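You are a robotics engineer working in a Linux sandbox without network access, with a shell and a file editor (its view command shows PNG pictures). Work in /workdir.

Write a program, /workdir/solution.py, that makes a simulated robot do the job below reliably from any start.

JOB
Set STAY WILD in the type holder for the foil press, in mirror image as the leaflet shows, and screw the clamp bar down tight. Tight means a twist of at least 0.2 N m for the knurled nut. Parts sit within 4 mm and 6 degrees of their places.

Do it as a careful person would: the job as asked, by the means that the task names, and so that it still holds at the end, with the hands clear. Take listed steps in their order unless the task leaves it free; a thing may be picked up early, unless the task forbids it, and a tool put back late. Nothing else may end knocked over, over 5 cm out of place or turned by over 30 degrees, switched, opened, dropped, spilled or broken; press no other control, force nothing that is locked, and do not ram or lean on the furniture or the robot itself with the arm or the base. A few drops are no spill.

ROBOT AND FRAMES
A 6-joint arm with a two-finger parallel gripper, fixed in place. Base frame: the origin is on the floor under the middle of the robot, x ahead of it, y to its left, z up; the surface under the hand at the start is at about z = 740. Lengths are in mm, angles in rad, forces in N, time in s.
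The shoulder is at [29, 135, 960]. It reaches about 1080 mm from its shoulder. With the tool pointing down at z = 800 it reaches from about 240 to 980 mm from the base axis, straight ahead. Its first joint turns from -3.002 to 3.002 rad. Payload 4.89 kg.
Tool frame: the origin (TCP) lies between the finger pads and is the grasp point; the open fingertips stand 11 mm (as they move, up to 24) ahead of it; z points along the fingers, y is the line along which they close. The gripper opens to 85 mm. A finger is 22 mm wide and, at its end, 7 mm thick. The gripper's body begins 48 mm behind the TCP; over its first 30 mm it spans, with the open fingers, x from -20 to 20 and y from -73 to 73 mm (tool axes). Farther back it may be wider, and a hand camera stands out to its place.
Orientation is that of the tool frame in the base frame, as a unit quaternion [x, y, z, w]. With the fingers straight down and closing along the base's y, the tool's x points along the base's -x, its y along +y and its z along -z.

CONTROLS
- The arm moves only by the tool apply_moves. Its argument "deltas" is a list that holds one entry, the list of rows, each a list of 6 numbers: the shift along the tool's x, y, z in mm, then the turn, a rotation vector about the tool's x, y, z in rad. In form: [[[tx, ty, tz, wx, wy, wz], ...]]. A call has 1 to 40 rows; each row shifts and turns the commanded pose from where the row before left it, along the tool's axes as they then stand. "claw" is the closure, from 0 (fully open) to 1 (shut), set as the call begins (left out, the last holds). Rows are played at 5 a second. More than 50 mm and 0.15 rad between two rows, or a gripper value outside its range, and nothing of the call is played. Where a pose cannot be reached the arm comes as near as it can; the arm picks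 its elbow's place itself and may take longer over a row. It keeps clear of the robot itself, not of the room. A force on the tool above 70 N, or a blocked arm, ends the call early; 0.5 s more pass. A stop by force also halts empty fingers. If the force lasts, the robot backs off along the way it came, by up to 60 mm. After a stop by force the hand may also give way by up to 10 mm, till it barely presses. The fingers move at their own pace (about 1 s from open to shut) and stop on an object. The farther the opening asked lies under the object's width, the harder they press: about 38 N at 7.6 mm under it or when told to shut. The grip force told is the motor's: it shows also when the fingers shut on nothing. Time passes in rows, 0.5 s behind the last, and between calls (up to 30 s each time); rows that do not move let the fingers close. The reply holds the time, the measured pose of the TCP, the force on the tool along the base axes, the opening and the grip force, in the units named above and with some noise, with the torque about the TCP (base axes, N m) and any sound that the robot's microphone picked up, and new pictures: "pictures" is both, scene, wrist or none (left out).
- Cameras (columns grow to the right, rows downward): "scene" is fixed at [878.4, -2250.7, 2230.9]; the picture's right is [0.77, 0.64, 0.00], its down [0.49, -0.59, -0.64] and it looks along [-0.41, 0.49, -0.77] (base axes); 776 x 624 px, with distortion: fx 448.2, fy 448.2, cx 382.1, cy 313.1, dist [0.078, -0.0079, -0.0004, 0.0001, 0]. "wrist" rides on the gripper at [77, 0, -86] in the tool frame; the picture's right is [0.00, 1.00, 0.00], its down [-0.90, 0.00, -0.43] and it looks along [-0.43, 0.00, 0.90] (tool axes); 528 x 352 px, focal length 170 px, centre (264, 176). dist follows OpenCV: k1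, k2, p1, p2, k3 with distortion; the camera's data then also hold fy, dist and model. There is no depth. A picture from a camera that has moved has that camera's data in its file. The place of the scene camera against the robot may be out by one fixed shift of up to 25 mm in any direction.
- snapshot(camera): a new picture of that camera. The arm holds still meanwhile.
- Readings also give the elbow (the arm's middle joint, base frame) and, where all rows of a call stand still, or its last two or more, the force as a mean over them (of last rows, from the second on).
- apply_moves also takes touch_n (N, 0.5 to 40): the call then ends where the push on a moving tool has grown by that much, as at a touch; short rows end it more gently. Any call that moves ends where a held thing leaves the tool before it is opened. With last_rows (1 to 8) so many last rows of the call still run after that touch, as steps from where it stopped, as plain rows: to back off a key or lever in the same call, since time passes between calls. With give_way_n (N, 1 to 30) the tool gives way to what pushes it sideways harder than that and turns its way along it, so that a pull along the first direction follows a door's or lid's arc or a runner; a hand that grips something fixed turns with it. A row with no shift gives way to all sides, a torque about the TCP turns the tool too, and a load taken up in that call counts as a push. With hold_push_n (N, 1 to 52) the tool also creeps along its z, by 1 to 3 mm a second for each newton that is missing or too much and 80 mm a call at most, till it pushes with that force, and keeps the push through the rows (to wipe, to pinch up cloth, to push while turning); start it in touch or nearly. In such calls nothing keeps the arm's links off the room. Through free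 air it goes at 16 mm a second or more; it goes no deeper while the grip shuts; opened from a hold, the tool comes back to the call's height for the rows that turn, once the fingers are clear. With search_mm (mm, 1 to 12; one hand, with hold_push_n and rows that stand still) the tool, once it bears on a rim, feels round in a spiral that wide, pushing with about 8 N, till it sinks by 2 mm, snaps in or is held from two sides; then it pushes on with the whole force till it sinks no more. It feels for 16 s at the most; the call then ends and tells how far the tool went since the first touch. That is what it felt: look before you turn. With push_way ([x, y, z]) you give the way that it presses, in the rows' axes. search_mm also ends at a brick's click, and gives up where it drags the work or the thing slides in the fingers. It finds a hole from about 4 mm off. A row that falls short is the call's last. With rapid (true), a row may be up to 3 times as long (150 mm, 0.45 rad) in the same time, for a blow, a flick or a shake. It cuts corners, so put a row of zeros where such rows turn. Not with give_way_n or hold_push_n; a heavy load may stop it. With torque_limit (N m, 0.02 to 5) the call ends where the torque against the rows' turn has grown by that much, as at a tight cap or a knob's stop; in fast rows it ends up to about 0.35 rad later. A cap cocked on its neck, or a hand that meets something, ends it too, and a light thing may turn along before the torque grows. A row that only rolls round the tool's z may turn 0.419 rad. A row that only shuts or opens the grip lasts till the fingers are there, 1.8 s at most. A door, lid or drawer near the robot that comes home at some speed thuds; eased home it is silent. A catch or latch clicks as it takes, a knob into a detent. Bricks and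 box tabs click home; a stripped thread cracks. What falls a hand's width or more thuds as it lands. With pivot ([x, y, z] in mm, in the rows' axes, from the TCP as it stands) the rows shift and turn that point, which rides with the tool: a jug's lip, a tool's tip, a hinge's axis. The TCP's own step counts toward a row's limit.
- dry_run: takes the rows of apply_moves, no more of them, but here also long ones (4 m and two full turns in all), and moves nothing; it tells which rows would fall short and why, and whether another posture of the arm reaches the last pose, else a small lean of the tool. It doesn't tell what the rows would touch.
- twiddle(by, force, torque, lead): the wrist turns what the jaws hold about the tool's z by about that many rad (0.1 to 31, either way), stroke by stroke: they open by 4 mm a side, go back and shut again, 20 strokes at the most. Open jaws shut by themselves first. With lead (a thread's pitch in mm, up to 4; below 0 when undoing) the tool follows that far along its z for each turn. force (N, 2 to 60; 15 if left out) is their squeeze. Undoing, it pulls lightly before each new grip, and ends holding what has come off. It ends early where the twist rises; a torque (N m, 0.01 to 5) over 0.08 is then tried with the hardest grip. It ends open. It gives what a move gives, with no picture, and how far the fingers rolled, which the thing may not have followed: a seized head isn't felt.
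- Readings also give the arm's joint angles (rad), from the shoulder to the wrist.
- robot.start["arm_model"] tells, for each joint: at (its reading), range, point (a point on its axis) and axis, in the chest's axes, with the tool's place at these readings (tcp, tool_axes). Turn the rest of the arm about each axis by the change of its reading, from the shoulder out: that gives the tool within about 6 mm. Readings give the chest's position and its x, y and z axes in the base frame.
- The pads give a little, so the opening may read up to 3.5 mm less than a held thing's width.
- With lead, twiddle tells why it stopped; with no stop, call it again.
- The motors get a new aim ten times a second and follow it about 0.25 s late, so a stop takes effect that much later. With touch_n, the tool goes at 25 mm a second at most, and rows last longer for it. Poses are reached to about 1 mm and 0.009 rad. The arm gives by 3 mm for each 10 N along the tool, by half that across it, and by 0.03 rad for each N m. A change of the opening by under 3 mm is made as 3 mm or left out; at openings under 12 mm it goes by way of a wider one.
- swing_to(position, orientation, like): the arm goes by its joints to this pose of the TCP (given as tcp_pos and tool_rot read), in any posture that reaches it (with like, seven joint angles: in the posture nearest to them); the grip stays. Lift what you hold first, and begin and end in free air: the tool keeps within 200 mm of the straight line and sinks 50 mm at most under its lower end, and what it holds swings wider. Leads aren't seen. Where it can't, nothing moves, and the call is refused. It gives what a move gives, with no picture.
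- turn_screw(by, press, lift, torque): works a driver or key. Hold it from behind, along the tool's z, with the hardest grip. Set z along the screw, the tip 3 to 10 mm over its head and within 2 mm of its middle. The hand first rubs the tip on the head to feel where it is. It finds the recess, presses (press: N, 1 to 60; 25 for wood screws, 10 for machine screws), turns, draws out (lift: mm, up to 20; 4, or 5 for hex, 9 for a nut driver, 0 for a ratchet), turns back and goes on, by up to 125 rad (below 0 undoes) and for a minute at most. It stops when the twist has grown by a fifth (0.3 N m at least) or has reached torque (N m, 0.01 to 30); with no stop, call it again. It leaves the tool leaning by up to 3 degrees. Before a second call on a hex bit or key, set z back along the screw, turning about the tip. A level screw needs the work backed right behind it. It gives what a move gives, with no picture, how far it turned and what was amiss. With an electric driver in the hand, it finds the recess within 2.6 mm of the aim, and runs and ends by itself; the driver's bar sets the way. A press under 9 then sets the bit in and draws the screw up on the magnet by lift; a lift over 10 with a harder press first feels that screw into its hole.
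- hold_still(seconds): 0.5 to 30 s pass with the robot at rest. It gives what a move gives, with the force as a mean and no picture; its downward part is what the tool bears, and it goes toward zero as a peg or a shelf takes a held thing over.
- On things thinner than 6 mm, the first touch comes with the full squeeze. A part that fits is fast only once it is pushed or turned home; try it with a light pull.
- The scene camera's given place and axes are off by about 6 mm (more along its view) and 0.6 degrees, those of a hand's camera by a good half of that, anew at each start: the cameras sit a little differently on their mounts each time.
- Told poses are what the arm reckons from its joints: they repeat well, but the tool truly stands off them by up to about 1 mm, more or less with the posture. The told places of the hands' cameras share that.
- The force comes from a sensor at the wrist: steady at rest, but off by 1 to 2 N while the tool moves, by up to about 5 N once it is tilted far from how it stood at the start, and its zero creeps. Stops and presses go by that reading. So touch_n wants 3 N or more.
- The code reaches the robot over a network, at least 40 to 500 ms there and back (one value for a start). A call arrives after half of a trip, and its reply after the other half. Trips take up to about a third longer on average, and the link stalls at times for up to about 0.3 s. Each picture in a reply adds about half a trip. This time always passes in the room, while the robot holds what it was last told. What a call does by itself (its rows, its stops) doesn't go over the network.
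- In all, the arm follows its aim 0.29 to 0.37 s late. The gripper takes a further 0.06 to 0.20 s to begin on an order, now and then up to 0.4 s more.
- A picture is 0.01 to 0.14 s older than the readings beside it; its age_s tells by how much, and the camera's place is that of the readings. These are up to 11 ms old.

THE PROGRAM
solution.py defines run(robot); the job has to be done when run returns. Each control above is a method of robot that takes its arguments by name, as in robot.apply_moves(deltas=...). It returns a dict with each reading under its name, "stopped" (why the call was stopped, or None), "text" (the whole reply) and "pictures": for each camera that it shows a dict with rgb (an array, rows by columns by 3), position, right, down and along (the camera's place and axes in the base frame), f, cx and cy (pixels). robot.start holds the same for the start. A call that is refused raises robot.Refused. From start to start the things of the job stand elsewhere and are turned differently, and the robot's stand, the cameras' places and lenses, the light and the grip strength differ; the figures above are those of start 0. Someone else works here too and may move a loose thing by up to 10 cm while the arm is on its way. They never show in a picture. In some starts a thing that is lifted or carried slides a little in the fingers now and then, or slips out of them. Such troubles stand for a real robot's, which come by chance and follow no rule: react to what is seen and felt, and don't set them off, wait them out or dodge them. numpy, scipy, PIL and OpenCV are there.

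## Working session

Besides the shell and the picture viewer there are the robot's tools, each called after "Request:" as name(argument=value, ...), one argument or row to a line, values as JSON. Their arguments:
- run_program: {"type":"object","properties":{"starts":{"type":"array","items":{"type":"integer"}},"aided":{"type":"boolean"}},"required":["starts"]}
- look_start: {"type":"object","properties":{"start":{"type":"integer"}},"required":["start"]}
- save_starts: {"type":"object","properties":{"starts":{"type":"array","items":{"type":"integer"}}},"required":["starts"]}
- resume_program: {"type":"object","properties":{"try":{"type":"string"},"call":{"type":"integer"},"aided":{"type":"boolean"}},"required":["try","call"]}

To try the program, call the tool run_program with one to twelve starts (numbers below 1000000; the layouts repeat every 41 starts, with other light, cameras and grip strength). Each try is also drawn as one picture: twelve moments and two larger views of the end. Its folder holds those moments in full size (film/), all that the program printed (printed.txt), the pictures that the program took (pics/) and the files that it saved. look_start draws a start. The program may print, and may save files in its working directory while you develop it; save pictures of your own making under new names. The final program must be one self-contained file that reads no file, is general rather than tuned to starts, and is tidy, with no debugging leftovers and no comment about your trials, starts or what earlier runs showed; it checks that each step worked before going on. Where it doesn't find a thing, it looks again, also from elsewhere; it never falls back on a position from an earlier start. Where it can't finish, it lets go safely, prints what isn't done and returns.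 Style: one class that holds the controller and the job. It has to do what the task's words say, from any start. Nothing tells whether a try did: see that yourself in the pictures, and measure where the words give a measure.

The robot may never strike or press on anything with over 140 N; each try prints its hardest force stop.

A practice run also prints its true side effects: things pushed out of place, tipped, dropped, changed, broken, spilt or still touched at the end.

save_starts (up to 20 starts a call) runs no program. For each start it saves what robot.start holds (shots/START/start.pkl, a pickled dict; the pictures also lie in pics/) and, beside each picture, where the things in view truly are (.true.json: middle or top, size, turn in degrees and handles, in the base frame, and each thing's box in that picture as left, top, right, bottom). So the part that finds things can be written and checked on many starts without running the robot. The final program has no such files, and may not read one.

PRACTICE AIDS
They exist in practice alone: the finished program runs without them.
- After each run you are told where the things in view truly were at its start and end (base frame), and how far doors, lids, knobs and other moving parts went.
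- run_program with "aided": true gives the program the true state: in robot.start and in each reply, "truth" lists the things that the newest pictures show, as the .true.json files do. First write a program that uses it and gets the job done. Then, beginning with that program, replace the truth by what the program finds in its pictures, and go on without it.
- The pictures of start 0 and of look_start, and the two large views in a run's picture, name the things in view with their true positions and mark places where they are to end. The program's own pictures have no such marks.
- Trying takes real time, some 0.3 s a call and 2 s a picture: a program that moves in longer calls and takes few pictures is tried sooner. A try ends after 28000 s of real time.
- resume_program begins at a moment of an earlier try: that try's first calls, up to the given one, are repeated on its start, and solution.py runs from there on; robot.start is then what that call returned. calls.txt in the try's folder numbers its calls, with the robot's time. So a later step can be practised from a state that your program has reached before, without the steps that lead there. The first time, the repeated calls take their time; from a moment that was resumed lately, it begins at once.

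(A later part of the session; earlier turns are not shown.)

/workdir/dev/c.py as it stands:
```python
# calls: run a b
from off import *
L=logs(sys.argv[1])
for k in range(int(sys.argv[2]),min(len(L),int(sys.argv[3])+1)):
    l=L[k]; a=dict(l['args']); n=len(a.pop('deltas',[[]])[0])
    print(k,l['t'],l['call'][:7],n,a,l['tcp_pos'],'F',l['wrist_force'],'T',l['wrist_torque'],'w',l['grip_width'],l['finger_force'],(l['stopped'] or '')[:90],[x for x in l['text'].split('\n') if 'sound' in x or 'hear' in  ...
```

Request:
run_program(
  starts=[21,22,24,25,26,28,29,49,44,45,59,64],
  aided=true,
)

```text
start 21: the program ran to its end; ended at 903 s after 207 calls; force stops 0; side effects: none; picture: runs/017_start21/film.png
truly, at the start (base frame, mm): type holder middle [487.0, 494.0, 761.0], turned -99.0 degrees; letter s type block middle [316.0, 859.0, 760.0], turned -43.0 degrees; letter t type block middle [731.0, 243.0, 760.0], turned -133.0 degrees; letter a type block middle [641.0, 347.0, 760.0], turned 178.0 degrees; letter y type block middle [198.0, 820.0, 757.0], turned -11.0 degrees; star type block middle [318.0, 767.0, 760.0], turned -177.0 degrees; letter w type block middle [175.0, 750.0, 760.0], turned 93.0 degrees; letter i type block middle [673.0, 298.0, 760.0], turned -40.0 degrees; letter l type block middle [389.0, 746.0, 760.0], turned -27.0 degrees; letter d type block middle [277.0, 641.0, 760.0], turned 70.0 degrees; clamp bar middle [777.0, 378.0, 760.0], turned -43.0 degrees; knurled nut middle [692.0, 368.0, 758.0], turned -43.0 degrees; type board middle [305.0, 730.0, 744.0], turned -45.0 degrees; small yellow t-shirt middle [62.0, 922.0, 775.0], its own corners (two of the hem, then the upper outer ends) [[12.0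, 862.0, 745.0], [57.0, 921.0, 745.0], [170.0, 887.0, 745.0], [-29.0, 938.0, 745.0]], the middle of its top edge [140.0, 965.0, 749.0], 21% lying open
truly, at the end (base frame, mm): type holder middle [487.0, 494.0, 761.0], turned -100.0 degrees; letter s type block middle [468.0, 409.0, 765.0], turned -100.0 degrees; letter t type block middle [472.0, 428.0, 765.0], turned -100.0 degrees; letter a type block middle [475.0, 449.0, 765.0], turned -100.0 degrees; letter y type block middle [479.0, 471.0, 765.0], turned -100.0 degrees; star type block middle [483.0, 494.0, 765.0], turned -100.0 degrees; letter w type block middle [488.0, 522.0, 765.0], turned -100.0 degrees; letter i type block middle [491.0, 543.0, 765.0], turned -100.0 degrees; letter l type block middle [493.0, 558.0, 765.0], turned -100.0 degrees; letter d type block middle [497.0, 578.0, 765.0], turned -100.0 degrees; clamp bar middle [506.0, 490.0, 766.0], turned 80.0 degrees; knurled nut middle [488.0, 379.0, 780.0], turned -14.0 degrees; knurled nut middle [525.0, 602.0, 780.0], turned 66.0 degrees; foil type leaflet middle [594.0, 759.0, 873.0], turned -43.0 degrees; type board middle [305.0, 730.0, 744.0], turned -45.0 degrees; clamp bar board middle [728.0, 326.0, 748.0], turned -43.0 degrees
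The line is set and the clamp bar is screwed down.

start 22: the program ran to its end; ended at 977 s after 232 calls; force stops 0; side effects: none; picture: runs/017_start22/film.png
truly, at the start (base frame, mm): type holder middle [579.0, 528.0, 761.0], turned -100.0 degrees; letter s type block middle [523.0, 792.0, 752.0], turned -51.0 degrees; letter t type block middle [786.0, 230.0, 760.0], turned 61.0 degrees; letter a type block middle [722.0, 342.0, 760.0], turned 64.0 degrees; letter y type block middle [223.0, 734.0, 760.0], turned 140.0 degrees; star type block middle [439.0, 624.0, 760.0], turned -135.0 degrees; letter w type block middle [330.0, 760.0, 760.0], turned 72.0 degrees; letter l type block middle [327.0, 844.0, 760.0], turned 23.0 degrees; letter d type block middle [389.0, 579.0, 760.0], turned -22.0 degrees; clamp bar middle [863.0, 334.0, 760.0], turned -48.0 degrees; knurled nut middle [767.0, 379.0, 758.0], turned -48.0 degrees; type board middle [364.0, 718.0, 744.0], turned -47.0 degrees; small yellow t-shirt middle [133.0, 922.0, 775.0], its own corners (two of the hem, then the upper outer ends) [[83.0, 862.0, 745.0], [127.0, 921.0, 745.0], [241.0, 887.0, 745.0], [42.0, 938.0, 745.0]], the middle of its top edge [211.0, 965.0, 749.0], 21% lying open
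truly, at the end (base frame, mm): type holder middle [579.0, 528.0, 761.0], turned -100.0 degrees; letter a type block middle [567.0, 483.0, 765.0], turned -100.0 degrees; letter y type block middle [570.0, 506.0, 765.0], turned -100.0 degrees; star type block middle [575.0, 529.0, 765.0], turned -100.0 degrees; letter w type block middle [579.0, 556.0, 765.0], turned -100.0 degrees; letter i type block middle [583.0, 577.0, 765.0], turned -100.0 degrees; letter l type block middle [586.0, 592.0, 765.0], turned -100.0 degrees; letter d type block middle [590.0, 612.0, 765.0], turned -100.0 degrees; clamp bar middle [599.0, 524.0, 766.0], turned 80.0 degrees; knurled nut middle [618.0, 636.0, 780.0], turned -15.0 degrees; foil type leaflet middle [773.0, 692.0, 873.0], turned -42.0 degrees; type board middle [364.0, 718.0, 744.0], turned -47.0 degrees; clamp bar board middle [809.0, 286.0, 748.0], turned -48.0 degrees
The line is set and the clamp bar is screwed down.

start 24: the program ran to its end; ended at 905 s after 246 calls; force stops 0; side effects: none; picture: runs/017_start24/film.png
truly, at the start (base frame, mm): type holder middle [660.0, 508.0, 761.0], turned 121.0 degrees; letter s type block middle [487.0, 824.0, 752.0], turned 157.0 degrees; letter t type block middle [800.0, 345.0, 760.0], turned 68.0 degrees; letter a type block middle [731.0, 270.0, 760.0], turned -71.0 degrees; letter y type block middle [346.0, 699.0, 760.0], turned 134.0 degrees; star type block middle [417.0, 681.0, 760.0], turned -161.0 degrees; letter w type block middle [251.0, 693.0, 757.0], turned -28.0 degrees; letter i type block middle [781.0, 243.0, 760.0], turned -42.0 degrees; letter l type block middle [398.0, 777.0, 760.0], turned -132.0 degrees; letter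 d type block middle [348.0, 606.0, 758.0], turned 92.0 degrees; clamp bar middle [887.0, 321.0, 760.0], turned -45.0 degrees; knurled nut middle [936.0, 212.0, 758.0], turned -74.0 degrees; knurled nut middle [878.0, 204.0, 758.0], turned 46.0 degrees
truly, at the end (base frame, mm): type holder middle [660.0, 508.0, 761.0], turned 121.0 degrees; clamp bar middle [643.0, 497.0, 766.0], turned 120.0 degrees; knurled nut middle [717.0, 290.0, 758.0], turned -53.0 degrees; knurled nut middle [585.0, 596.0, 780.0], turned 99.0 degrees
I: the part is not where it was
second nut: the holder is not where it was
Stopped: the type holder was not found. Not done: second nut.

start 25: the program ran to its end; ended at 929 s after 239 calls; force stops 0; side effects: none; picture: runs/017_start25/film.png
truly, at the start (base frame, mm): type holder middle [553.0, 430.0, 761.0], turned -125.0 degrees; letter s type block middle [509.0, 655.0, 760.0], turned 77.0 degrees; letter t type block middle [767.0, 173.0, 760.0], turned -74.0 degrees; letter a type block middle [708.0, 268.0, 760.0], turned -53.0 degrees; letter y type block middle [417.0, 550.0, 760.0], turned 158.0 degrees; letter w type block middle [472.0, 604.0, 760.0], turned -152.0 degrees; letter i type block middle [753.0, 215.0, 760.0], turned -46.0 degrees; letter l type block middle [478.0, 761.0, 752.0], turned 80.0 degrees; letter d type block middle [366.0, 514.0, 757.0], turned 123.0 degrees; clamp bar middle [865.0, 284.0, 760.0], turned -49.0 degrees; knurled nut middle [799.0, 297.0, 758.0], turned -64.0 degrees; knurled nut middle [854.0, 123.0, 758.0], turned 113.0 degrees; clamp bar board middle [810.0, 237.0, 748.0], turned -49.0 degrees
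truly, at the end (base frame, mm): type holder middle [553.0, 430.0, 761.0], turned -125.0 degrees; letter a type block middle [523.0, 395.0, 765.0], turned -125.0 degrees; letter y type block middle [536.0, 413.0, 765.0], turned -125.0 degrees; star type block middle [550.0, 433.0, 765.0], turned -125.0 degrees; letter w type block middle [566.0, 455.0, 765.0], turned -125.0 degrees; letter i type block middle [578.0, 472.0, 765.0], turned -125.0 degrees; letter l type block middle [587.0, 485.0, 765.0], turned -125.0 degrees; letter d type block middle [598.0, 502.0, 765.0], turned -125.0 degrees; clamp bar middle [569.0, 419.0, 766.0], turned 55.0 degrees; knurled nut middle [634.0, 511.0, 780.0], turned 163.0 degrees; foil type leaflet middle [750.0, 641.0, 873.0], turned -43.0 degrees; type board middle [377.0, 658.0, 744.0], turned -44.0 degrees; clamp bar board middle [810.0, 237.0, 748.0], turned -49.0 degrees
The line is set and the clamp bar is screwed down.

start 26: the program ran to its end; ended at 1143 s after 271 calls; force stops 0; side effects: none; picture: runs/017_start26/film.png
truly, at the start (base frame, mm): type holder middle [480.0, 461.0, 761.0], turned 68.0 degrees; letter s type block middle [288.0, 788.0, 760.0], turned 113.0 degrees; letter t type block middle [722.0, 173.0, 760.0], turned 128.0 degrees; letter a type block middle [574.0, 281.0, 760.0], turned -60.0 degrees; letter y type block middle [373.0, 611.0, 760.0], turned 36.0 degrees; star type block middle [112.0, 687.0, 755.0], turned -161.0 degrees; letter w type block middle [178.0, 788.0, 758.0], turned 5.0 degrees; letter i type block middle [621.0, 242.0, 760.0], turned -38.0 degrees; letter l type block middle [431.0, 683.0, 752.0], turned 30.0 degrees; letter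 d type block middle [219.0, 616.0, 760.0], turned -104.0 degrees; clamp bar middle [722.0, 327.0, 760.0], turned -41.0 degrees; knurled nut middle [637.0, 314.0, 758.0], turned -41.0 degrees; knurled nut middle [757.0, 208.0, 758.0], turned -41.0 degrees; clamp bar board middle [674.0, 273.0, 748.0], turned -41.0 degrees
truly, at the end (base frame, mm): type holder middle [480.0, 461.0, 761.0], turned 68.0 degrees; letter s type block middle [517.0, 540.0, 765.0], turned 68.0 degrees; letter t type block middle [509.0, 522.0, 765.0], turned 68.0 degrees; letter a type block middle [501.0, 502.0, 765.0], turned 68.0 degrees; letter y type block middle [492.0, 481.0, 765.0], turned 68.0 degrees; star type block middle [484.0, 459.0, 765.0], turned 68.0 degrees; letter w type block middle [474.0, 433.0, 765.0], turned 68.0 degrees; letter i type block middle [466.0, 413.0, 765.0], turned 68.0 degrees; letter l type block middle [459.0, 400.0, 765.0], turned 68.0 degrees; letter d type block middle [453.0, 381.0, 765.0], turned 68.0 degrees; clamp bar middle [462.0, 469.0, 766.0], turned 68.0 degrees; knurled nut middle [504.0, 573.0, 780.0], turned 2.0 degrees; knurled nut middle [420.0, 363.0, 780.0], turned -17.0 degrees; clamp bar board middle [674.0, 273.0, 748.0], turned -41.0 degrees; foil type leaflet middle [634.0, 674.0, 873.0], turned -46.0 degrees; type board middle [269.0, 685.0, 744.0], turned -49.0 degrees
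solution.py:1416: RuntimeWarning: invalid value encountered in arccos
  self.note('put down', pose is not self.held.origin, pose[:3, 3], np.degrees(np.arccos(-self.tool_for(pose)[2, 2])))
The line is set and the clamp bar is screwed down.

start 28: the program ran to its end; ended at 1058 s after 286 calls; force stops 0; side effects: none; picture: runs/017_start28/film.png
truly, at the start (base frame, mm): type holder middle [503.0, 572.0, 761.0], turned 67.0 degrees; letter s type block middle [367.0, 952.0, 752.0], turned -4.0 degrees; letter t type block middle [731.0, 293.0, 760.0], turned -135.0 degrees; letter a type block middle [687.0, 347.0, 760.0], turned -114.0 degrees; letter y type block middle [151.0, 803.0, 757.0], turned -166.0 degrees; star type block middle [285.0, 725.0, 760.0], turned 127.0 degrees; letter w type block middle [300.0, 787.0, 760.0], turned -71.0 degrees; letter i type block middle [764.0, 255.0, 760.0], turned -22.0 degrees; letter l type block middle [278.0, 943.0, 760.0], turned -41.0 degrees; letter d type block middle [260.0, 846.0, 760.0], turned 46.0 degrees; clamp bar middle [781.0, 427.0, 760.0], turned -45.0 degrees; knurled nut middle [677.0, 452.0, 758.0], turned -152.0 degrees; knurled nut middle [808.0, 306.0, 758.0], turned -45.0 degrees
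truly, at the end (base frame, mm): type holder middle [502.0, 572.0, 761.0], turned 67.0 degrees; letter s type block middle [541.0, 650.0, 765.0], turned 67.0 degrees; letter t type block middle [533.0, 632.0, 765.0], turned 67.0 degrees; letter a type block middle [525.0, 612.0, 765.0], turned 67.0 degrees; letter y type block middle [516.0, 592.0, 765.0], turned 67.0 degrees; star type block middle [506.0, 570.0, 765.0], turned 67.0 degrees; letter w type block middle [495.0, 545.0, 765.0], turned 67.0 degrees; letter i type block middle [486.0, 525.0, 765.0], turned 67.0 degrees; letter l type block middle [481.0, 511.0, 765.0], turned 67.0 degrees; letter d type block middle [472.0, 493.0, 765.0], turned 67.0 degrees; clamp bar middle [484.0, 580.0, 766.0], turned 67.0 degrees; knurled nut middle [529.0, 684.0, 780.0], turned -130.0 degrees; knurled nut middle [439.0, 476.0, 780.0], turned 8.0 degrees; clamp bar board middle [730.0, 376.0, 748.0], turned -45.0 degrees; foil type leaflet middle [740.0, 709.0, 873.0], turned -48.0 degrees; type board middle [305.0, 801.0, 744.0], turned -45.0 degrees
Y: the part slipped out of the fingers
D: the part slipped out of the fingers
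The line is set and the clamp bar is screwed down.

start 29: the program ran to its end; ended at 977 s after 229 calls; force stops 0; side effects: none; picture: runs/017_start29/film.png
truly, at the start (base frame, mm): type holder middle [560.0, 588.0, 761.0], turned 83.0 degrees; letter s type block middle [360.0, 928.0, 760.0], turned 177.0 degrees; letter t type block middle [723.0, 397.0, 760.0], turned -31.0 degrees; letter a type block middle [669.0, 415.0, 760.0], turned -75.0 degrees; letter y type block middle [281.0, 836.0, 760.0], turned -125.0 degrees; star type block middle [245.0, 790.0, 760.0], turned 72.0 degrees; letter w type block middle [314.0, 894.0, 760.0], turned -146.0 degrees; letter i type block middle [795.0, 309.0, 760.0], turned -50.0 degrees; letter l type block middle [468.0, 801.0, 760.0], turned -79.0 degrees; letter d type block middle [347.0, 707.0, 760.0], turned -46.0 degrees; clamp bar middle [818.0, 473.0, 760.0], turned -48.0 degrees; knurled nut middle [714.0, 486.0, 758.0], turned 167.0 degrees; type board middle [330.0, 838.0, 744.0], turned -42.0 degrees
truly, at the end (base frame, mm): type holder middle [560.0, 588.0, 761.0], turned 82.0 degrees; letter y type block middle [567.0, 611.0, 765.0], turned 82.0 degrees; star type block middle [563.0, 587.0, 765.0], turned 82.0 degrees; letter w type block middle [560.0, 560.0, 765.0], turned 82.0 degrees; letter i type block middle [557.0, 539.0, 765.0], turned 82.0 degrees; letter l type block middle [556.0, 524.0, 765.0], turned 82.0 degrees; letter d type block middle [552.0, 504.0, 765.0], turned 83.0 degrees; clamp bar middle [540.0, 591.0, 766.0], turned 82.0 degrees; knurled nut middle [525.0, 479.0, 780.0], turned -172.0 degrees; clamp bar board middle [764.0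, 424.0, 748.0], turned -48.0 degrees; foil type leaflet middle [801.0, 725.0, 873.0], turned -41.0 degrees; type board middle [330.0, 838.0, 744.0], turned -42.0 degrees
The line is set and the clamp bar is screwed down.

start 49: the program ran to its end; ended at 870 s after 207 calls; force stops 0; side effects: none; picture: runs/017_start49/film.png
truly, at the start (base frame, mm): type holder middle [580.0, 447.0, 761.0], turned 24.0 degrees; letter s type block middle [522.0, 706.0, 752.0], turned 160.0 degrees; letter t type block middle [724.0, 247.0, 760.0], turned -142.0 degrees; letter a type block middle [672.0, 317.0, 760.0], turned -56.0 degrees; letter y type block middle [262.0, 613.0, 760.0], turned 114.0 degrees; letter w type block middle [393.0, 571.0, 760.0], turned -49.0 degrees; letter i type block middle [715.0, 354.0, 760.0], turned 127.0 degrees; letter d type block middle [240.0, 757.0, 760.0], turned 125.0 degrees; clamp bar middle [830.0, 327.0, 760.0], turned -52.0 degrees; knurled nut middle [761.0, 177.0, 758.0], turned 158.0 degrees; knurled nut middle [843.0, 204.0, 758.0], turned -52.0 degrees; type board middle [334.0, 683.0, 744.0], turned -44.0 degrees
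truly, at the end (base frame, mm): type holder middle [580.0, 447.0, 761.0], turned 24.0 degrees; letter s type block middle [661.0, 479.0, 765.0], turned 24.0 degrees; letter t type block middle [643.0, 471.0, 765.0], turned 24.0 degrees; letter a type block middle [624.0, 462.0, 765.0], turned 24.0 degrees; letter y type block middle [603.0, 454.0, 765.0], turned 24.0 degrees; star type block middle [582.0, 443.0, 765.0], turned 24.0 degrees; letter w type block middle [557.0, 432.0, 765.0], turned 24.0 degrees; letter i type block middle [537.0, 424.0, 765.0], turned 24.0 degrees; letter l type block middle [523.0, 417.0, 765.0], turned 24.0 degrees; letter d type block middle [505.0, 409.0, 765.0], turned 24.0 degrees; clamp bar middle [572.0, 466.0, 766.0], turned 24.0 degrees; knurled nut middle [469.0, 420.0, 780.0], turned -3.0 degrees; type board middle [334.0, 683.0, 744.0], turned -44.0 degrees; foil type leaflet middle [801.0, 593.0, 873.0], turned -44.0 degrees; clamp bar board middle [774.0, 283.0, 748.0], turned -52.0 degrees
The line is set and the clamp bar is screwed down.

start 44: the program ran to its end; ended at 1019 s after 251 calls; force stops 0; side effects: none; picture: runs/017_start44/film.png
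truly, at the start (base frame, mm): type holder middle [491.0, 583.0, 761.0], turned -149.0 degrees; letter s type block middle [347.0, 909.0, 749.0], turned 66.0 degrees; letter t type block middle [704.0, 311.0, 760.0], turned 166.0 degrees; letter a type block middle [609.0, 454.0, 760.0], turned -64.0 degrees; letter y type block middle [190.0, 796.0, 760.0], turned 32.0 degrees; star type block middle [183.0, 874.0, 760.0], turned 67.0 degrees; letter w type block middle [270.0, 822.0, 760.0], turned -92.0 degrees; letter i type block middle [648.0, 489.0, 760.0], turned 74.0 degrees; letter l type block middle [351.0, 954.0, 752.0], turned -71.0 degrees; letter d type block middle [278.0, 716.0, 760.0], turned -49.0 degrees; clamp bar middle [766.0, 443.0, 760.0], turned -60.0 degrees; knurled nut middle [625.0, 405.0, 758.0], turned -152.0 degrees; knurled nut middle [776.0, 331.0, 758.0], turned 131.0 degrees; clamp bar board middle [704.0, 406.0, 748.0], turned -60.0 degrees
truly, at the end (base frame, mm): type holder middle [491.0, 583.0, 761.0], turned -149.0 degrees; letter s type block middle [414.0, 542.0, 765.0], turned -149.0 degrees; letter t type block middle [431.0, 552.0, 765.0], turned -149.0 degrees; letter a type block middle [449.0, 563.0, 765.0], turned -149.0 degrees; letter y type block middle [468.0, 575.0, 765.0], turned -149.0 degrees; star type block middle [489.0, 587.0, 765.0], turned -149.0 degrees; letter w type block middle [512.0, 601.0, 765.0], turned -149.0 degrees; letter i type block middle [531.0, 611.0, 765.0], turned -149.0 degrees; letter l type block middle [544.0, 619.0, 765.0], turned -149.0 degrees; letter d type block middle [561.0, 630.0, 765.0], turned -150.0 degrees; clamp bar middle [501.0, 565.0, 766.0], turned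 31.0 degrees; knurled nut middle [404.0, 508.0, 780.0], turned -134.0 degrees; knurled nut middle [598.0, 623.0, 780.0], turned 161.0 degrees; foil type leaflet middle [678.0, 792.0, 873.0], turned -43.0 degrees; clamp bar board middle [704.0, 406.0, 748.0], turned -60.0 degrees; type board middle [279.0, 793.0, 744.0], turned -54.0 degrees
The line is set and the clamp bar is screwed down.

start 45: the program ran to its end; ended at 1151 s after 334 calls; force stops 0; side effects: none; picture: runs/017_start45/film.png
truly, at the start (base frame, mm): type holder middle [459.0, 533.0, 761.0], turned 123.0 degrees; letter s type block middle [415.0, 795.0, 749.0], turned -30.0 degrees; letter t type block middle [743.0, 238.0, 760.0], turned -141.0 degrees; letter a type block middle [625.0, 355.0, 760.0], turned 119.0 degrees; letter y type block middle [117.0, 806.0, 758.0], turned 0.0 degrees; star type block middle [223.0, 850.0, 760.0], turned 85.0 degrees; letter w type block middle [330.0, 721.0, 760.0], turned -158.0 degrees; letter i type block middle [668.0, 285.0, 760.0], turned 132.0 degrees; letter l type block middle [394.0, 705.0, 760.0], turned 153.0 degrees; letter d type block middle [253.0, 666.0, 760.0], turned -170.0 degrees; clamp bar middle [745.0, 392.0, 760.0], turned -45.0 degrees; knurled nut middle [660.0, 384.0, 758.0], turned -45.0 degrees; knurled nut middle [768.0, 313.0, 758.0], turned 152.0 degrees; type board middle [270.0, 765.0, 744.0], turned -45.0 degrees; small yellow t-shirt middle [27.0, 958.0, 775.0], its own corners (two of the hem, then the upper outer ends) [[-23.0, 898.0, 745.0], [21.0, 956.0, 745.0], [135.0, 922.0, 745.0], [-64.0, 973.0, 745.0]], the middle of its top edge [104.0, 1001.0, 749.0], 21% lying open
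truly, at the end (base frame, mm): type holder middle [459.0, 533.0, 761.0], turned 123.0 degrees; letter s type block middle [415.0, 608.0, 765.0], turned 123.0 degrees; letter t type block middle [425.0, 591.0, 765.0], turned 123.0 degrees; letter a type block middle [438.0, 574.0, 765.0], turned 123.0 degrees; letter y type block middle [450.0, 555.0, 765.0], turned 123.0 degrees; star type block middle [463.0, 535.0, 765.0], turned 123.0 degrees; letter w type block middle [477.0, 512.0, 765.0], turned 123.0 degrees; letter i type block middle [489.0, 494.0, 765.0], turned 123.0 degrees; letter l type block middle [497.0, 481.0, 765.0], turned 123.0 degrees; letter d type block middle [508.0, 464.0, 765.0], turned 123.0 degrees; clamp bar middle [441.0, 522.0, 766.0], turned 123.0 degrees; knurled nut middle [380.0, 617.0, 780.0], turned -4.0 degrees; knurled nut middle [503.0, 427.0, 780.0], turned -172.0 degrees; clamp bar board middle [694.0, 341.0, 748.0], turned -45.0 degrees; foil type leaflet middle [676.0, 711.0, 873.0], turned -40.0 degrees
The line is set and the clamp bar is screwed down.

start 59: the program ran to its end; ended at 1232 s after 296 calls; force stops 0; side effects: none; picture: runs/017_start59/film.png
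truly, at the start (base frame, mm): type holder middle [609.0, 539.0, 761.0], turned -177.0 degrees; letter s type block middle [578.0, 777.0, 749.0], turned -165.0 degrees; letter t type block middle [859.0, 215.0, 760.0], turned 126.0 degrees; letter a type block middle [716.0, 358.0, 760.0], turned 140.0 degrees; letter y type block middle [363.0, 788.0, 760.0], turned 40.0 degrees; star type block middle [404.0, 592.0, 752.0], turned -100.0 degrees; letter w type block middle [348.0, 704.0, 760.0], turned -117.0 degrees; letter i type block middle [815.0, 266.0, 760.0], turned 31.0 degrees; letter l type block middle [431.0, 958.0, 752.0], turned -78.0 degrees; letter d type block middle [399.0, 678.0, 760.0], turned 106.0 degrees; clamp bar middle [884.0, 388.0, 760.0], turned -46.0 degrees; knurled nut middle [778.0, 408.0, 758.0], turned 44.0 degrees; knurled nut middle [911.0, 267.0, 758.0], turned -46.0 degrees; type board middle [411.0, 765.0, 744.0], turned -45.0 degrees
truly, at the end (base frame, mm): type holder middle [609.0, 539.0, 761.0], turned -177.0 degrees; letter s type block middle [522.0, 539.0, 765.0], turned -177.0 degrees; letter t type block middle [541.0, 539.0, 765.0], turned -177.0 degrees; letter a type block middle [563.0, 540.0, 765.0], turned -177.0 degrees; letter y type block middle [585.0, 541.0, 765.0], turned -177.0 degrees; star type block middle [609.0, 543.0, 765.0], turned -177.0 degrees; letter w type block middle [636.0, 544.0, 765.0], turned -177.0 degrees; letter i type block middle [658.0, 545.0, 765.0], turned -177.0 degrees; letter l type block middle [673.0, 547.0, 765.0], turned -177.0 degrees; letter d type block middle [693.0, 547.0, 765.0], turned -177.0 degrees; clamp bar middle [609.0, 519.0, 766.0], turned 2.0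 degrees; knurled nut middle [497.0, 514.0, 780.0], turned 77.0 degrees; knurled nut middle [723.0, 524.0, 780.0], turned -21.0 degrees; foil type leaflet middle [875.0, 661.0, 873.0], turned -52.0 degrees; clamp bar board middle [833.0, 338.0, 748.0], turned -46.0 degrees; type board middle [411.0, 765.0, 744.0], turned -45.0 degrees
bar: the bar does not sit in its place
The line is set and the clamp bar is screwed down.

start 64: the program ran to its end; ended at 1254 s after 325 calls; force stops 0; side effects: none; picture: runs/017_start64/film.png
truly, at the start (base frame, mm): type holder middle [529.0, 519.0, 761.0], turned -47.0 degrees; letter s type block middle [343.0, 946.0, 752.0], turned 157.0 degrees; letter t type block middle [854.0, 303.0, 760.0], turned -150.0 degrees; letter a type block middle [662.0, 364.0, 760.0], turned -47.0 degrees; letter y type block middle [266.0, 653.0, 751.0], turned 23.0 degrees; star type block middle [437.0, 662.0, 757.0], turned -140.0 degrees; letter w type block middle [306.0, 828.0, 760.0], turned 77.0 degrees; letter i type block middle [713.0, 317.0, 760.0], turned -40.0 degrees; letter l type block middle [502.0, 728.0, 757.0], turned 69.0 degrees; letter d type block middle [392.0, 769.0, 760.0], turned 54.0 degrees; clamp bar middle [817.0, 398.0, 760.0], turned -43.0 degrees; knurled nut middle [732.0, 387.0, 758.0], turned -43.0 degrees; knurled nut middle [706.0, 420.0, 758.0], turned 140.0 degrees
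truly, at the end (base frame, mm): type holder middle [528.0, 519.0, 761.0], turned -47.0 degrees; letter s type block middle [584.0, 452.0, 765.0], turned -47.0 degrees; letter t type block middle [571.0, 466.0, 765.0], turned -47.0 degrees; letter a type block middle [557.0, 483.0, 765.0], turned -47.0 degrees; letter y type block middle [541.0, 499.0, 765.0], turned -47.0 degrees; star type block middle [525.0, 516.0, 765.0], turned -47.0 degrees; letter w type block middle [507.0, 536.0, 765.0], turned -47.0 degrees; letter i type block middle [492.0, 552.0, 765.0], turned -47.0 degrees; letter l type block middle [481.0, 563.0, 765.0], turned -47.0 degrees; letter d type block middle [468.0, 578.0, 765.0], turned -47.0 degrees; clamp bar middle [543.0, 533.0, 766.0], turned 133.0 degrees; knurled nut middle [466.0, 615.0, 780.0], turned 10.0 degrees; knurled nut middle [620.0, 450.0, 780.0], turned -158.0 degrees; type board middle [341.0, 765.0, 744.0], turned -45.0 degrees; foil type leaflet middle [736.0, 726.0, 873.0], turned -37.0 degrees; clamp bar board middle [768.0, 345.0, 748.0], turned -43.0 degrees
D: the part slipped out of the fingers
second nut: the part slipped out of the fingers
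The line is set and the clamp bar is screwed down.
```

```bash
cd /workdir; tail -32 runs/017_start24/out.txt | cut -c1-250; echo; grep -B8 -A12 "MISHAP bar" runs/017_start59/out.txt | cut -c1-250; cat dev/v.py
```

```text
 168  551.4 placed D 0.69 0.78 89 [-1.49 -0.74  0.23  0.   -0.   -0.04]
 169  557.6 confirm bar 0.85 0.43 129 [ 0.81 -0.16  0.02 -0.    0.    0.  ]
 170  560.8 confirm bar 0.95 0.5 77 [ 0.18  0.34 -0.    0.   -0.   -0.  ]
 171  562.4 closed 24.8 26.0 [-0.6   0.38  0.48  0.   -0.   -0.  ]
 173  570.5 hold bar [0.87 0.87 0.87] 55 slid [ 0.04  0.19  0.21 -0.   -0.   -0.  ]
 173  570.5 holder 0.89 56 [-0.47  0.33 -0.    0.   -0.    0.  ]
 176  576.0 thread 0 [ 0.74 -0.28 -6.63  0.31 -0.38  7.3 ] True [ 0.43  0.86 -6.88]
 180  581.4 thread 1 [ 1.44  0.99 -5.09  1.43 -0.5  -4.61] True [ 0.74  1.43 -5.73]
 187  597.5 bar [642.26 498.8  762.69] [ 0.01 -0.  ] 0.68 0.49
 187  597.5 bar seat [ 0.63  0.24  1.61  0.   -0.01  0.  ]
 188  602.8 confirm nut 0.66 0.66 48 [ 0.84 -0.08  0.    0.    0.    0.  ]
 189  606.1 confirm nut 0.51 0.51 48 [ 0.24 -0.31  0.01  0.    0.    0.  ]
 190  607.8 closed 24.4 25.8 [-0.46  0.38 -0.18 -0.    0.   -0.  ]
 192  613.9 hold nut [0.64 0.64 0.15] 31 slid [ 0.    0.03  0.28 -0.    0.    0.  ]
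 192  613.9 holder 0.63 48 [-0.   -0.02  0.   -0.    0.    0.  ]
 194  618.6 stud [-0.4  -0.19 -7.03] True
 195  685.4 twiddle 6.89 38.0 None ['chest axes: [[1.0, 0.0, 0.0], [0.0, 1.0, 0.0], [0.0, 0.0, 1.0]]', 'fingers rolled: 18.675']
 196  750.0 twiddle 4.09 38.0 None ['chest axes: [[1.0, 0.0, 0.0], [0.0, 1.0, 0.0], [0.0, 0.0, 1.0]]', 'fingers rolled: 15.708']
 197  785.5 twiddle 1.79 38.0 the twist at the wrist rose to the torque asked for ['fingers rolled: 3.159', 'strokes: 4']
 214  803.9 tighten 24.8 0.0 0.3 [0.   0.1  0.05 0.14 0.15 0.18 0.2  0.22 0.23 0.25 0.28 0.26 0.34]
 216  808.1 nut seat 1 0.86 0.55
 217  812.5 confirm nut 0.59 0.59 48 [ 0.74 -0.5   0.    0.    0.    0.  ]
 218  815.8 confirm nut 0.6 0.6 48 [-0.6   0.52  0.01  0.   -0.    0.  ]
 219  817.4 closed 25.2 26.1 [-0.07 -1.02 -0.24  0.   -0.    0.  ]
 221  822.7 hold nut [0.61 0.61 0.3 ] 32 slid [-0.06  0.05  0.65 -0.   -0.   -0.  ]
 221  822.7 holder 0.5 44 [ 2.17 -2.77  0.01 -0.   -0.    0.01]
 221  822.7 MISHAP second nut the holder is not where it was [698.  401.4 825.7]
 223  826.1 put down True [717.01 290.87 748.  ] 0.09
 224  828.6 hold nut [0.55 0.54 0.29] 32 slid [ 0.02 -0.    0.57 -0.    0.    0.  ]
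 226  833.5 touched down [-0.11 -0.15 -0.49]
 231  846.6 nut 3 [716.88 290.69 759.51] [716.53 290.72 747.39] 0.0 0.58 136 loose 7.26 0.63
 246  904.7 cpu 61.3

 192  687.4 confirm bar 0.93 0.72 82 [ 0.67 -0.25 -0.03  0.    0.   -0.  ]
 193  689.1 closed 25.2 28.9 [-1.08 -0.51 -0.15 -0.   -0.01  0.01]
 195  694.6 hold bar [0.75 0.75 0.74] 56 slid [-0.17 -0.07  0.33  0.    0.    0.  ]
 195  694.6 holder 0.9 57 [ 0.11  0.31 -0.01  0.    0.   -0.  ]
 198  700.7 thread 0 [-0.78 -0.31 -4.23 -1.07 -0.74  7.24] True [ 0.46  1.57 -6.86]
 202  706.3 thread 1 [-0.74 -0.18 -3.57 -0.81 -0.21  2.07] True [-2.07  0.93  0.91]
 209  723.8 bar [611.38 520.13 783.4 ] [-0.  0.] 0.72 0.29
 209  723.8 bar seat [-1.52 -1.31 21.52  0.    0.    0.  ]
 209  723.8 MISHAP bar the bar does not sit in its place [504.6 389.  817.4]
 224  768.3 leaflet 0.61
 224  768.3 tote 0.73
 228  785.5 bar [611.41 520.34 783.91] [ 0. -0.] 0.72 0.39
 228  785.5 stock nut[778 408 760]/0 nut[911 267 760]/0 bar[611 520 788]/0
 229  788.3 confirm bar 0.69 0.33 121 [-0.79  0.48  0.04  0.   -0.    0.  ]
 230  791.9 confirm bar 0.72 0.49 83 [ 0.34 -0.06  0.06  0.   -0.    0.  ]
 231  793.8 closed 24.8 28.3 [-0.09 -0.55  0.26  0.    0.    0.  ]
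 233  798.1 hold bar [0.79 0.78 0.72] 56 slid [ 0.04 -0.24  0.71  0.    0.   -0.  ]
 233  798.1 holder 0.94 102 [ 0.42  0.25 -0.   -0.    0.   -0.  ]
 236  804.0 thread 0 [ 0.62  0.36 -5.99  0.21 -0.53  7.56] True [ 0.41  0.25 -5.98]
 240  810.0 thread 1 [ 0.97  0.69 -6.03  0.97 -0.68 -5.51] True [ 0.58  0.21 -5.82]
 247  827.5 bar [608.86 519.82 763.7 ] [-0.01 -0.  ] 0.63 0.46
# view: run calls... -> sheet of wrist pictures (zoom on the lower middle if -z)
from off import *
a=sys.argv[1:]; z='-z' in a; a=[x for x in a if x!='-z']
L=logs(a[0]); ims=[]
for k in a[1:]:
    k=int(k); l=L[k]
    if not l.get('pictures'): print(k,'no picture'); continue
    im=l['pictures']['wrist']['rgb']
    im=cv2.resize(im[130:290,164:364],None,fx=2.5,fy=2.5,interpolation=cv2.INTER_CUBIC) if z else im.copy()
    cv2.putText(im,str(k),(4,16),0,0.55,(255,255,0),2); ims.append(im)
sheet(ims,3)
```

View /workdir/runs/017_start24/film.png

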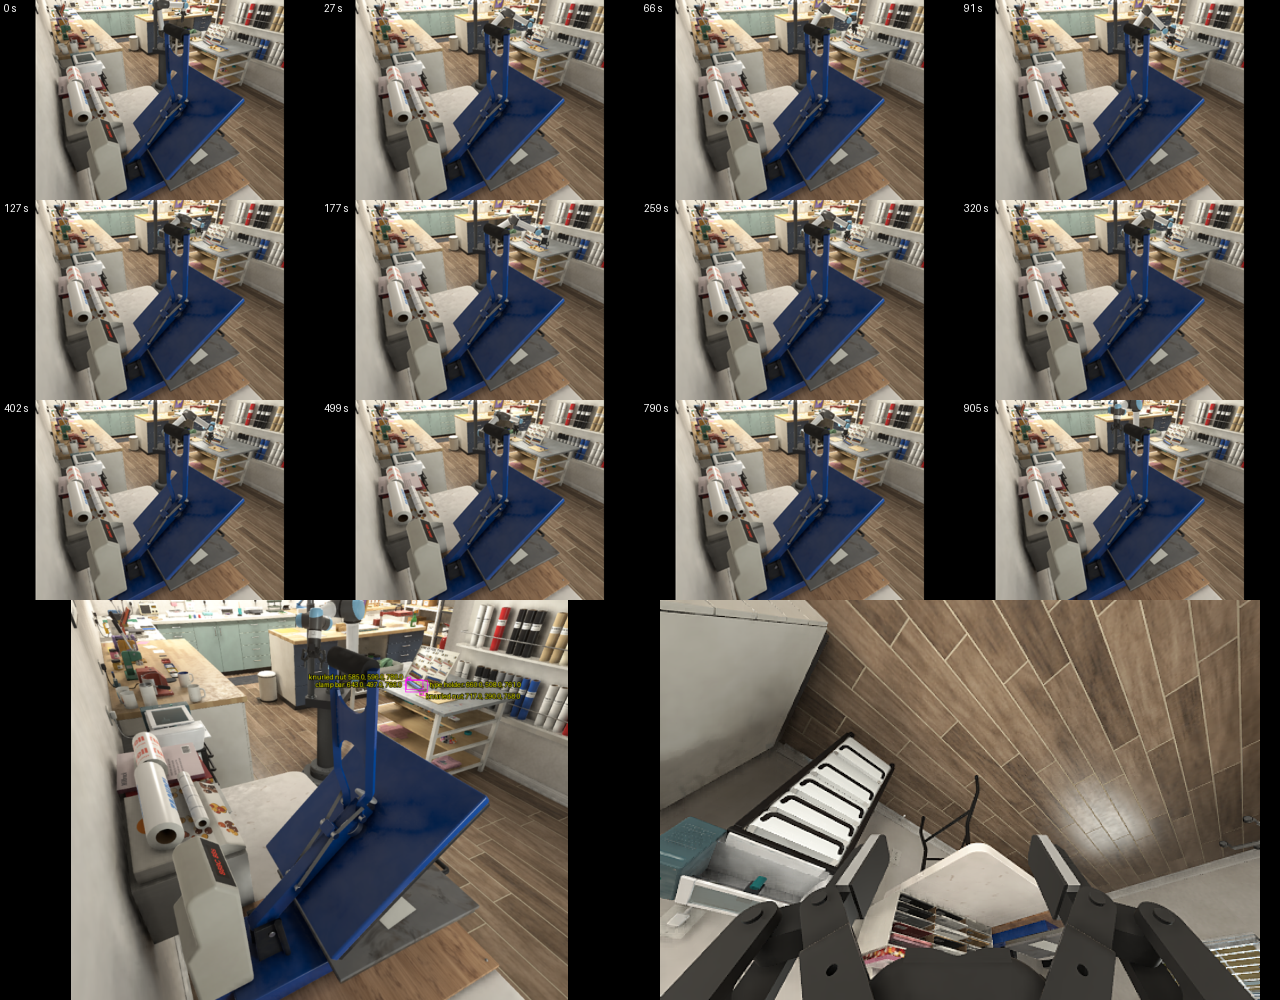

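```bash
cd /workdir/dev; python c.py 017_start24 231 246 | cut -c1-200; python v.py 017_start24 221 232 233 234 235 236; grep -h " holder 0" ../runs/017*/out.txt | awk '{print $4,$5,$0}' | sort -n | head -12 | cut -c1-120
```

```text
231 846.6 apply_m 13 {'pictures': 'wrist', 'claw': 0.0} [820.1, 198.2, 817.0] F [-0.1, -0.3, 0.5] T [0.04, 0.0, -0.02] w 85.2 0.0  []
232 855.7 apply_m 16 {'pictures': 'wrist', 'claw': 0.0} [672.9, 159.9, 1098.7] F [0.4, -0.5, -0.2] T [0.08, 0.05, 0.0] w 85.2 0.0  []
233 859.0 apply_m 11 {'pictures': 'wrist', 'claw': 0.0} [532.3, 422.5, 1099.4] F [0.7, -0.4, 0.7] T [0.05, 0.1, 0.0] w 85.2 0.0  []
234 861.6 apply_m 7 {'pictures': 'wrist', 'claw': 0.0} [441.7, 505.4, 1099.6] F [0.8, -0.6, 0.5] T [0.08, 0.12, 0.0] w 85.2 0.1  []
235 863.7 apply_m 5 {'pictures': 'wrist', 'claw': 0.0} [475.9, 477.6, 1098.9] F [0.0, -0.3, -0.1] T [0.06, 0.0, -0.03] w 85.2 0.1  []
236 865.9 apply_m 5 {'pictures': 'wrist', 'claw': 0.0} [443.8, 504.4, 1099.6] F [0.5, -0.7, 0.5] T [0.1, 0.08, 0.0] w 85.2 0.1  []
237 868.0 apply_m 5 {'pictures': 'wrist', 'claw': 0.0} [431.0, 513.7, 1099.6] F [0.7, -0.9, 0.2] T [0.14, 0.11, 0.01] w 85.2 0.0  []
238 873.4 apply_m 21 {'pictures': 'wrist', 'claw': 0.0} [657.7, -214.1, 1099.4] F [0.7, -0.8, 0.1] T [0.11, 0.1, 0.02] w 85.2 0.0  []
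239 880.1 apply_m 27 {'pictures': 'wrist', 'claw': 0.0} [132.2, 627.6, 1096.0] F [0.7, -0.5, 0.4] T [0.09, 0.11, -0.01] w 85.2 0.2  []
240 883.6 apply_m 12 {'pictures': 'wrist', 'claw': 0.0} [436.0, 511.0, 1098.9] F [0.8, -0.4, 0.5] T [0.05, 0.12, 0.0] w 85.2 0.0  []
241 885.2 apply_m 2 {'pictures': 'wrist', 'claw': 0.0} [438.3, 508.2, 1099.7] F [0.1, -0.2, 0.8] T [0.02, 0.05, -0.02] w 85.2 0.1  []
242 891.8 apply_m 27 {'pictures': 'wrist', 'claw': 0.0} [434.1, -513.6, 1097.0] F [0.5, -0.3, -0.3] T [0.05, 0.07, 0.03] w 85.2 0.0  []
243 895.9 apply_m 33 {'pictures': 'wrist', 'claw': 0.0} [174.0, -94.5, 1097.6] F [0.8, 0.0, -0.7] T [0.03, 0.11, 0.0] w 85.2 0.0  []
244 901.0 apply_m 19 {'pictures': 'wrist', 'claw': 0.0} [75.7, -633.0, 1098.8] F [0.6, 0.3, -1.4] T [-0.08, 0.1, 0.01] w 85.2 0.0  []
245 902.3 apply_m 1 {} [75.7, -633.0, 1098.9] F [0.7, 0.5, -1.3] T [-0.09, 0.11, 0.01] w 85.2 0.1  []
246 904.7 apply_m 8 {'pictures': 'wrist'} [75.1, -623.0, 1137.4] F [0.9, -0.5, -1.2] T [0.05, 0.12, 0.0] w 85.2 0.1  []
0.29 8  252  842.4 holder 0.29 8 [-0.    0.76 -0.    0.   -0.   -0.01]
0.33 7  312  964.4 holder 0.33 7 [ 0.    0.74 -0.    0.    0.    0.02]
0.5 44  221  822.7 holder 0.5 44 [ 2.17 -2.77  0.01 -0.   -0.    0.01]
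0.63 48  192  613.9 holder 0.63 48 [-0.   -0.02  0.   -0.    0.    0.  ]
0.63 74   62  224.2 holder 0.63 74 [-1.43  0.03 -0.03 -0.    0.   -0.  ]
0.64 128  238  767.8 holder 0.64 128 [ 0.48 -0.26  0.01 -0.   -0.    0.  ]
0.65 105  297 1062.1 holder 0.65 105 [ 0.66 -0.18  0.01 -0.    0.    0.  ]
0.66 77   72  248.2 holder 0.66 77 [-0.29  0.05 -0.03 -0.   -0.   -0.  ]
0.67 55  212  673.6 holder 0.67 55 [-0.   -0.06 -0.    0.   -0.    0.  ]
0.68 89   71  254.5 holder 0.68 89 [ 0.09  0.39 -0.02 -0.    0.   -0.  ]
0.69 59  134  404.4 holder 0.69 59 [ 0.33 -0.06 -0.01  0.   -0.   -0.  ]
0.69 76   52  200.5 holder 0.69 76 [ 0.09 -0.27 -0.03 -0.    0.    0.  ]
```

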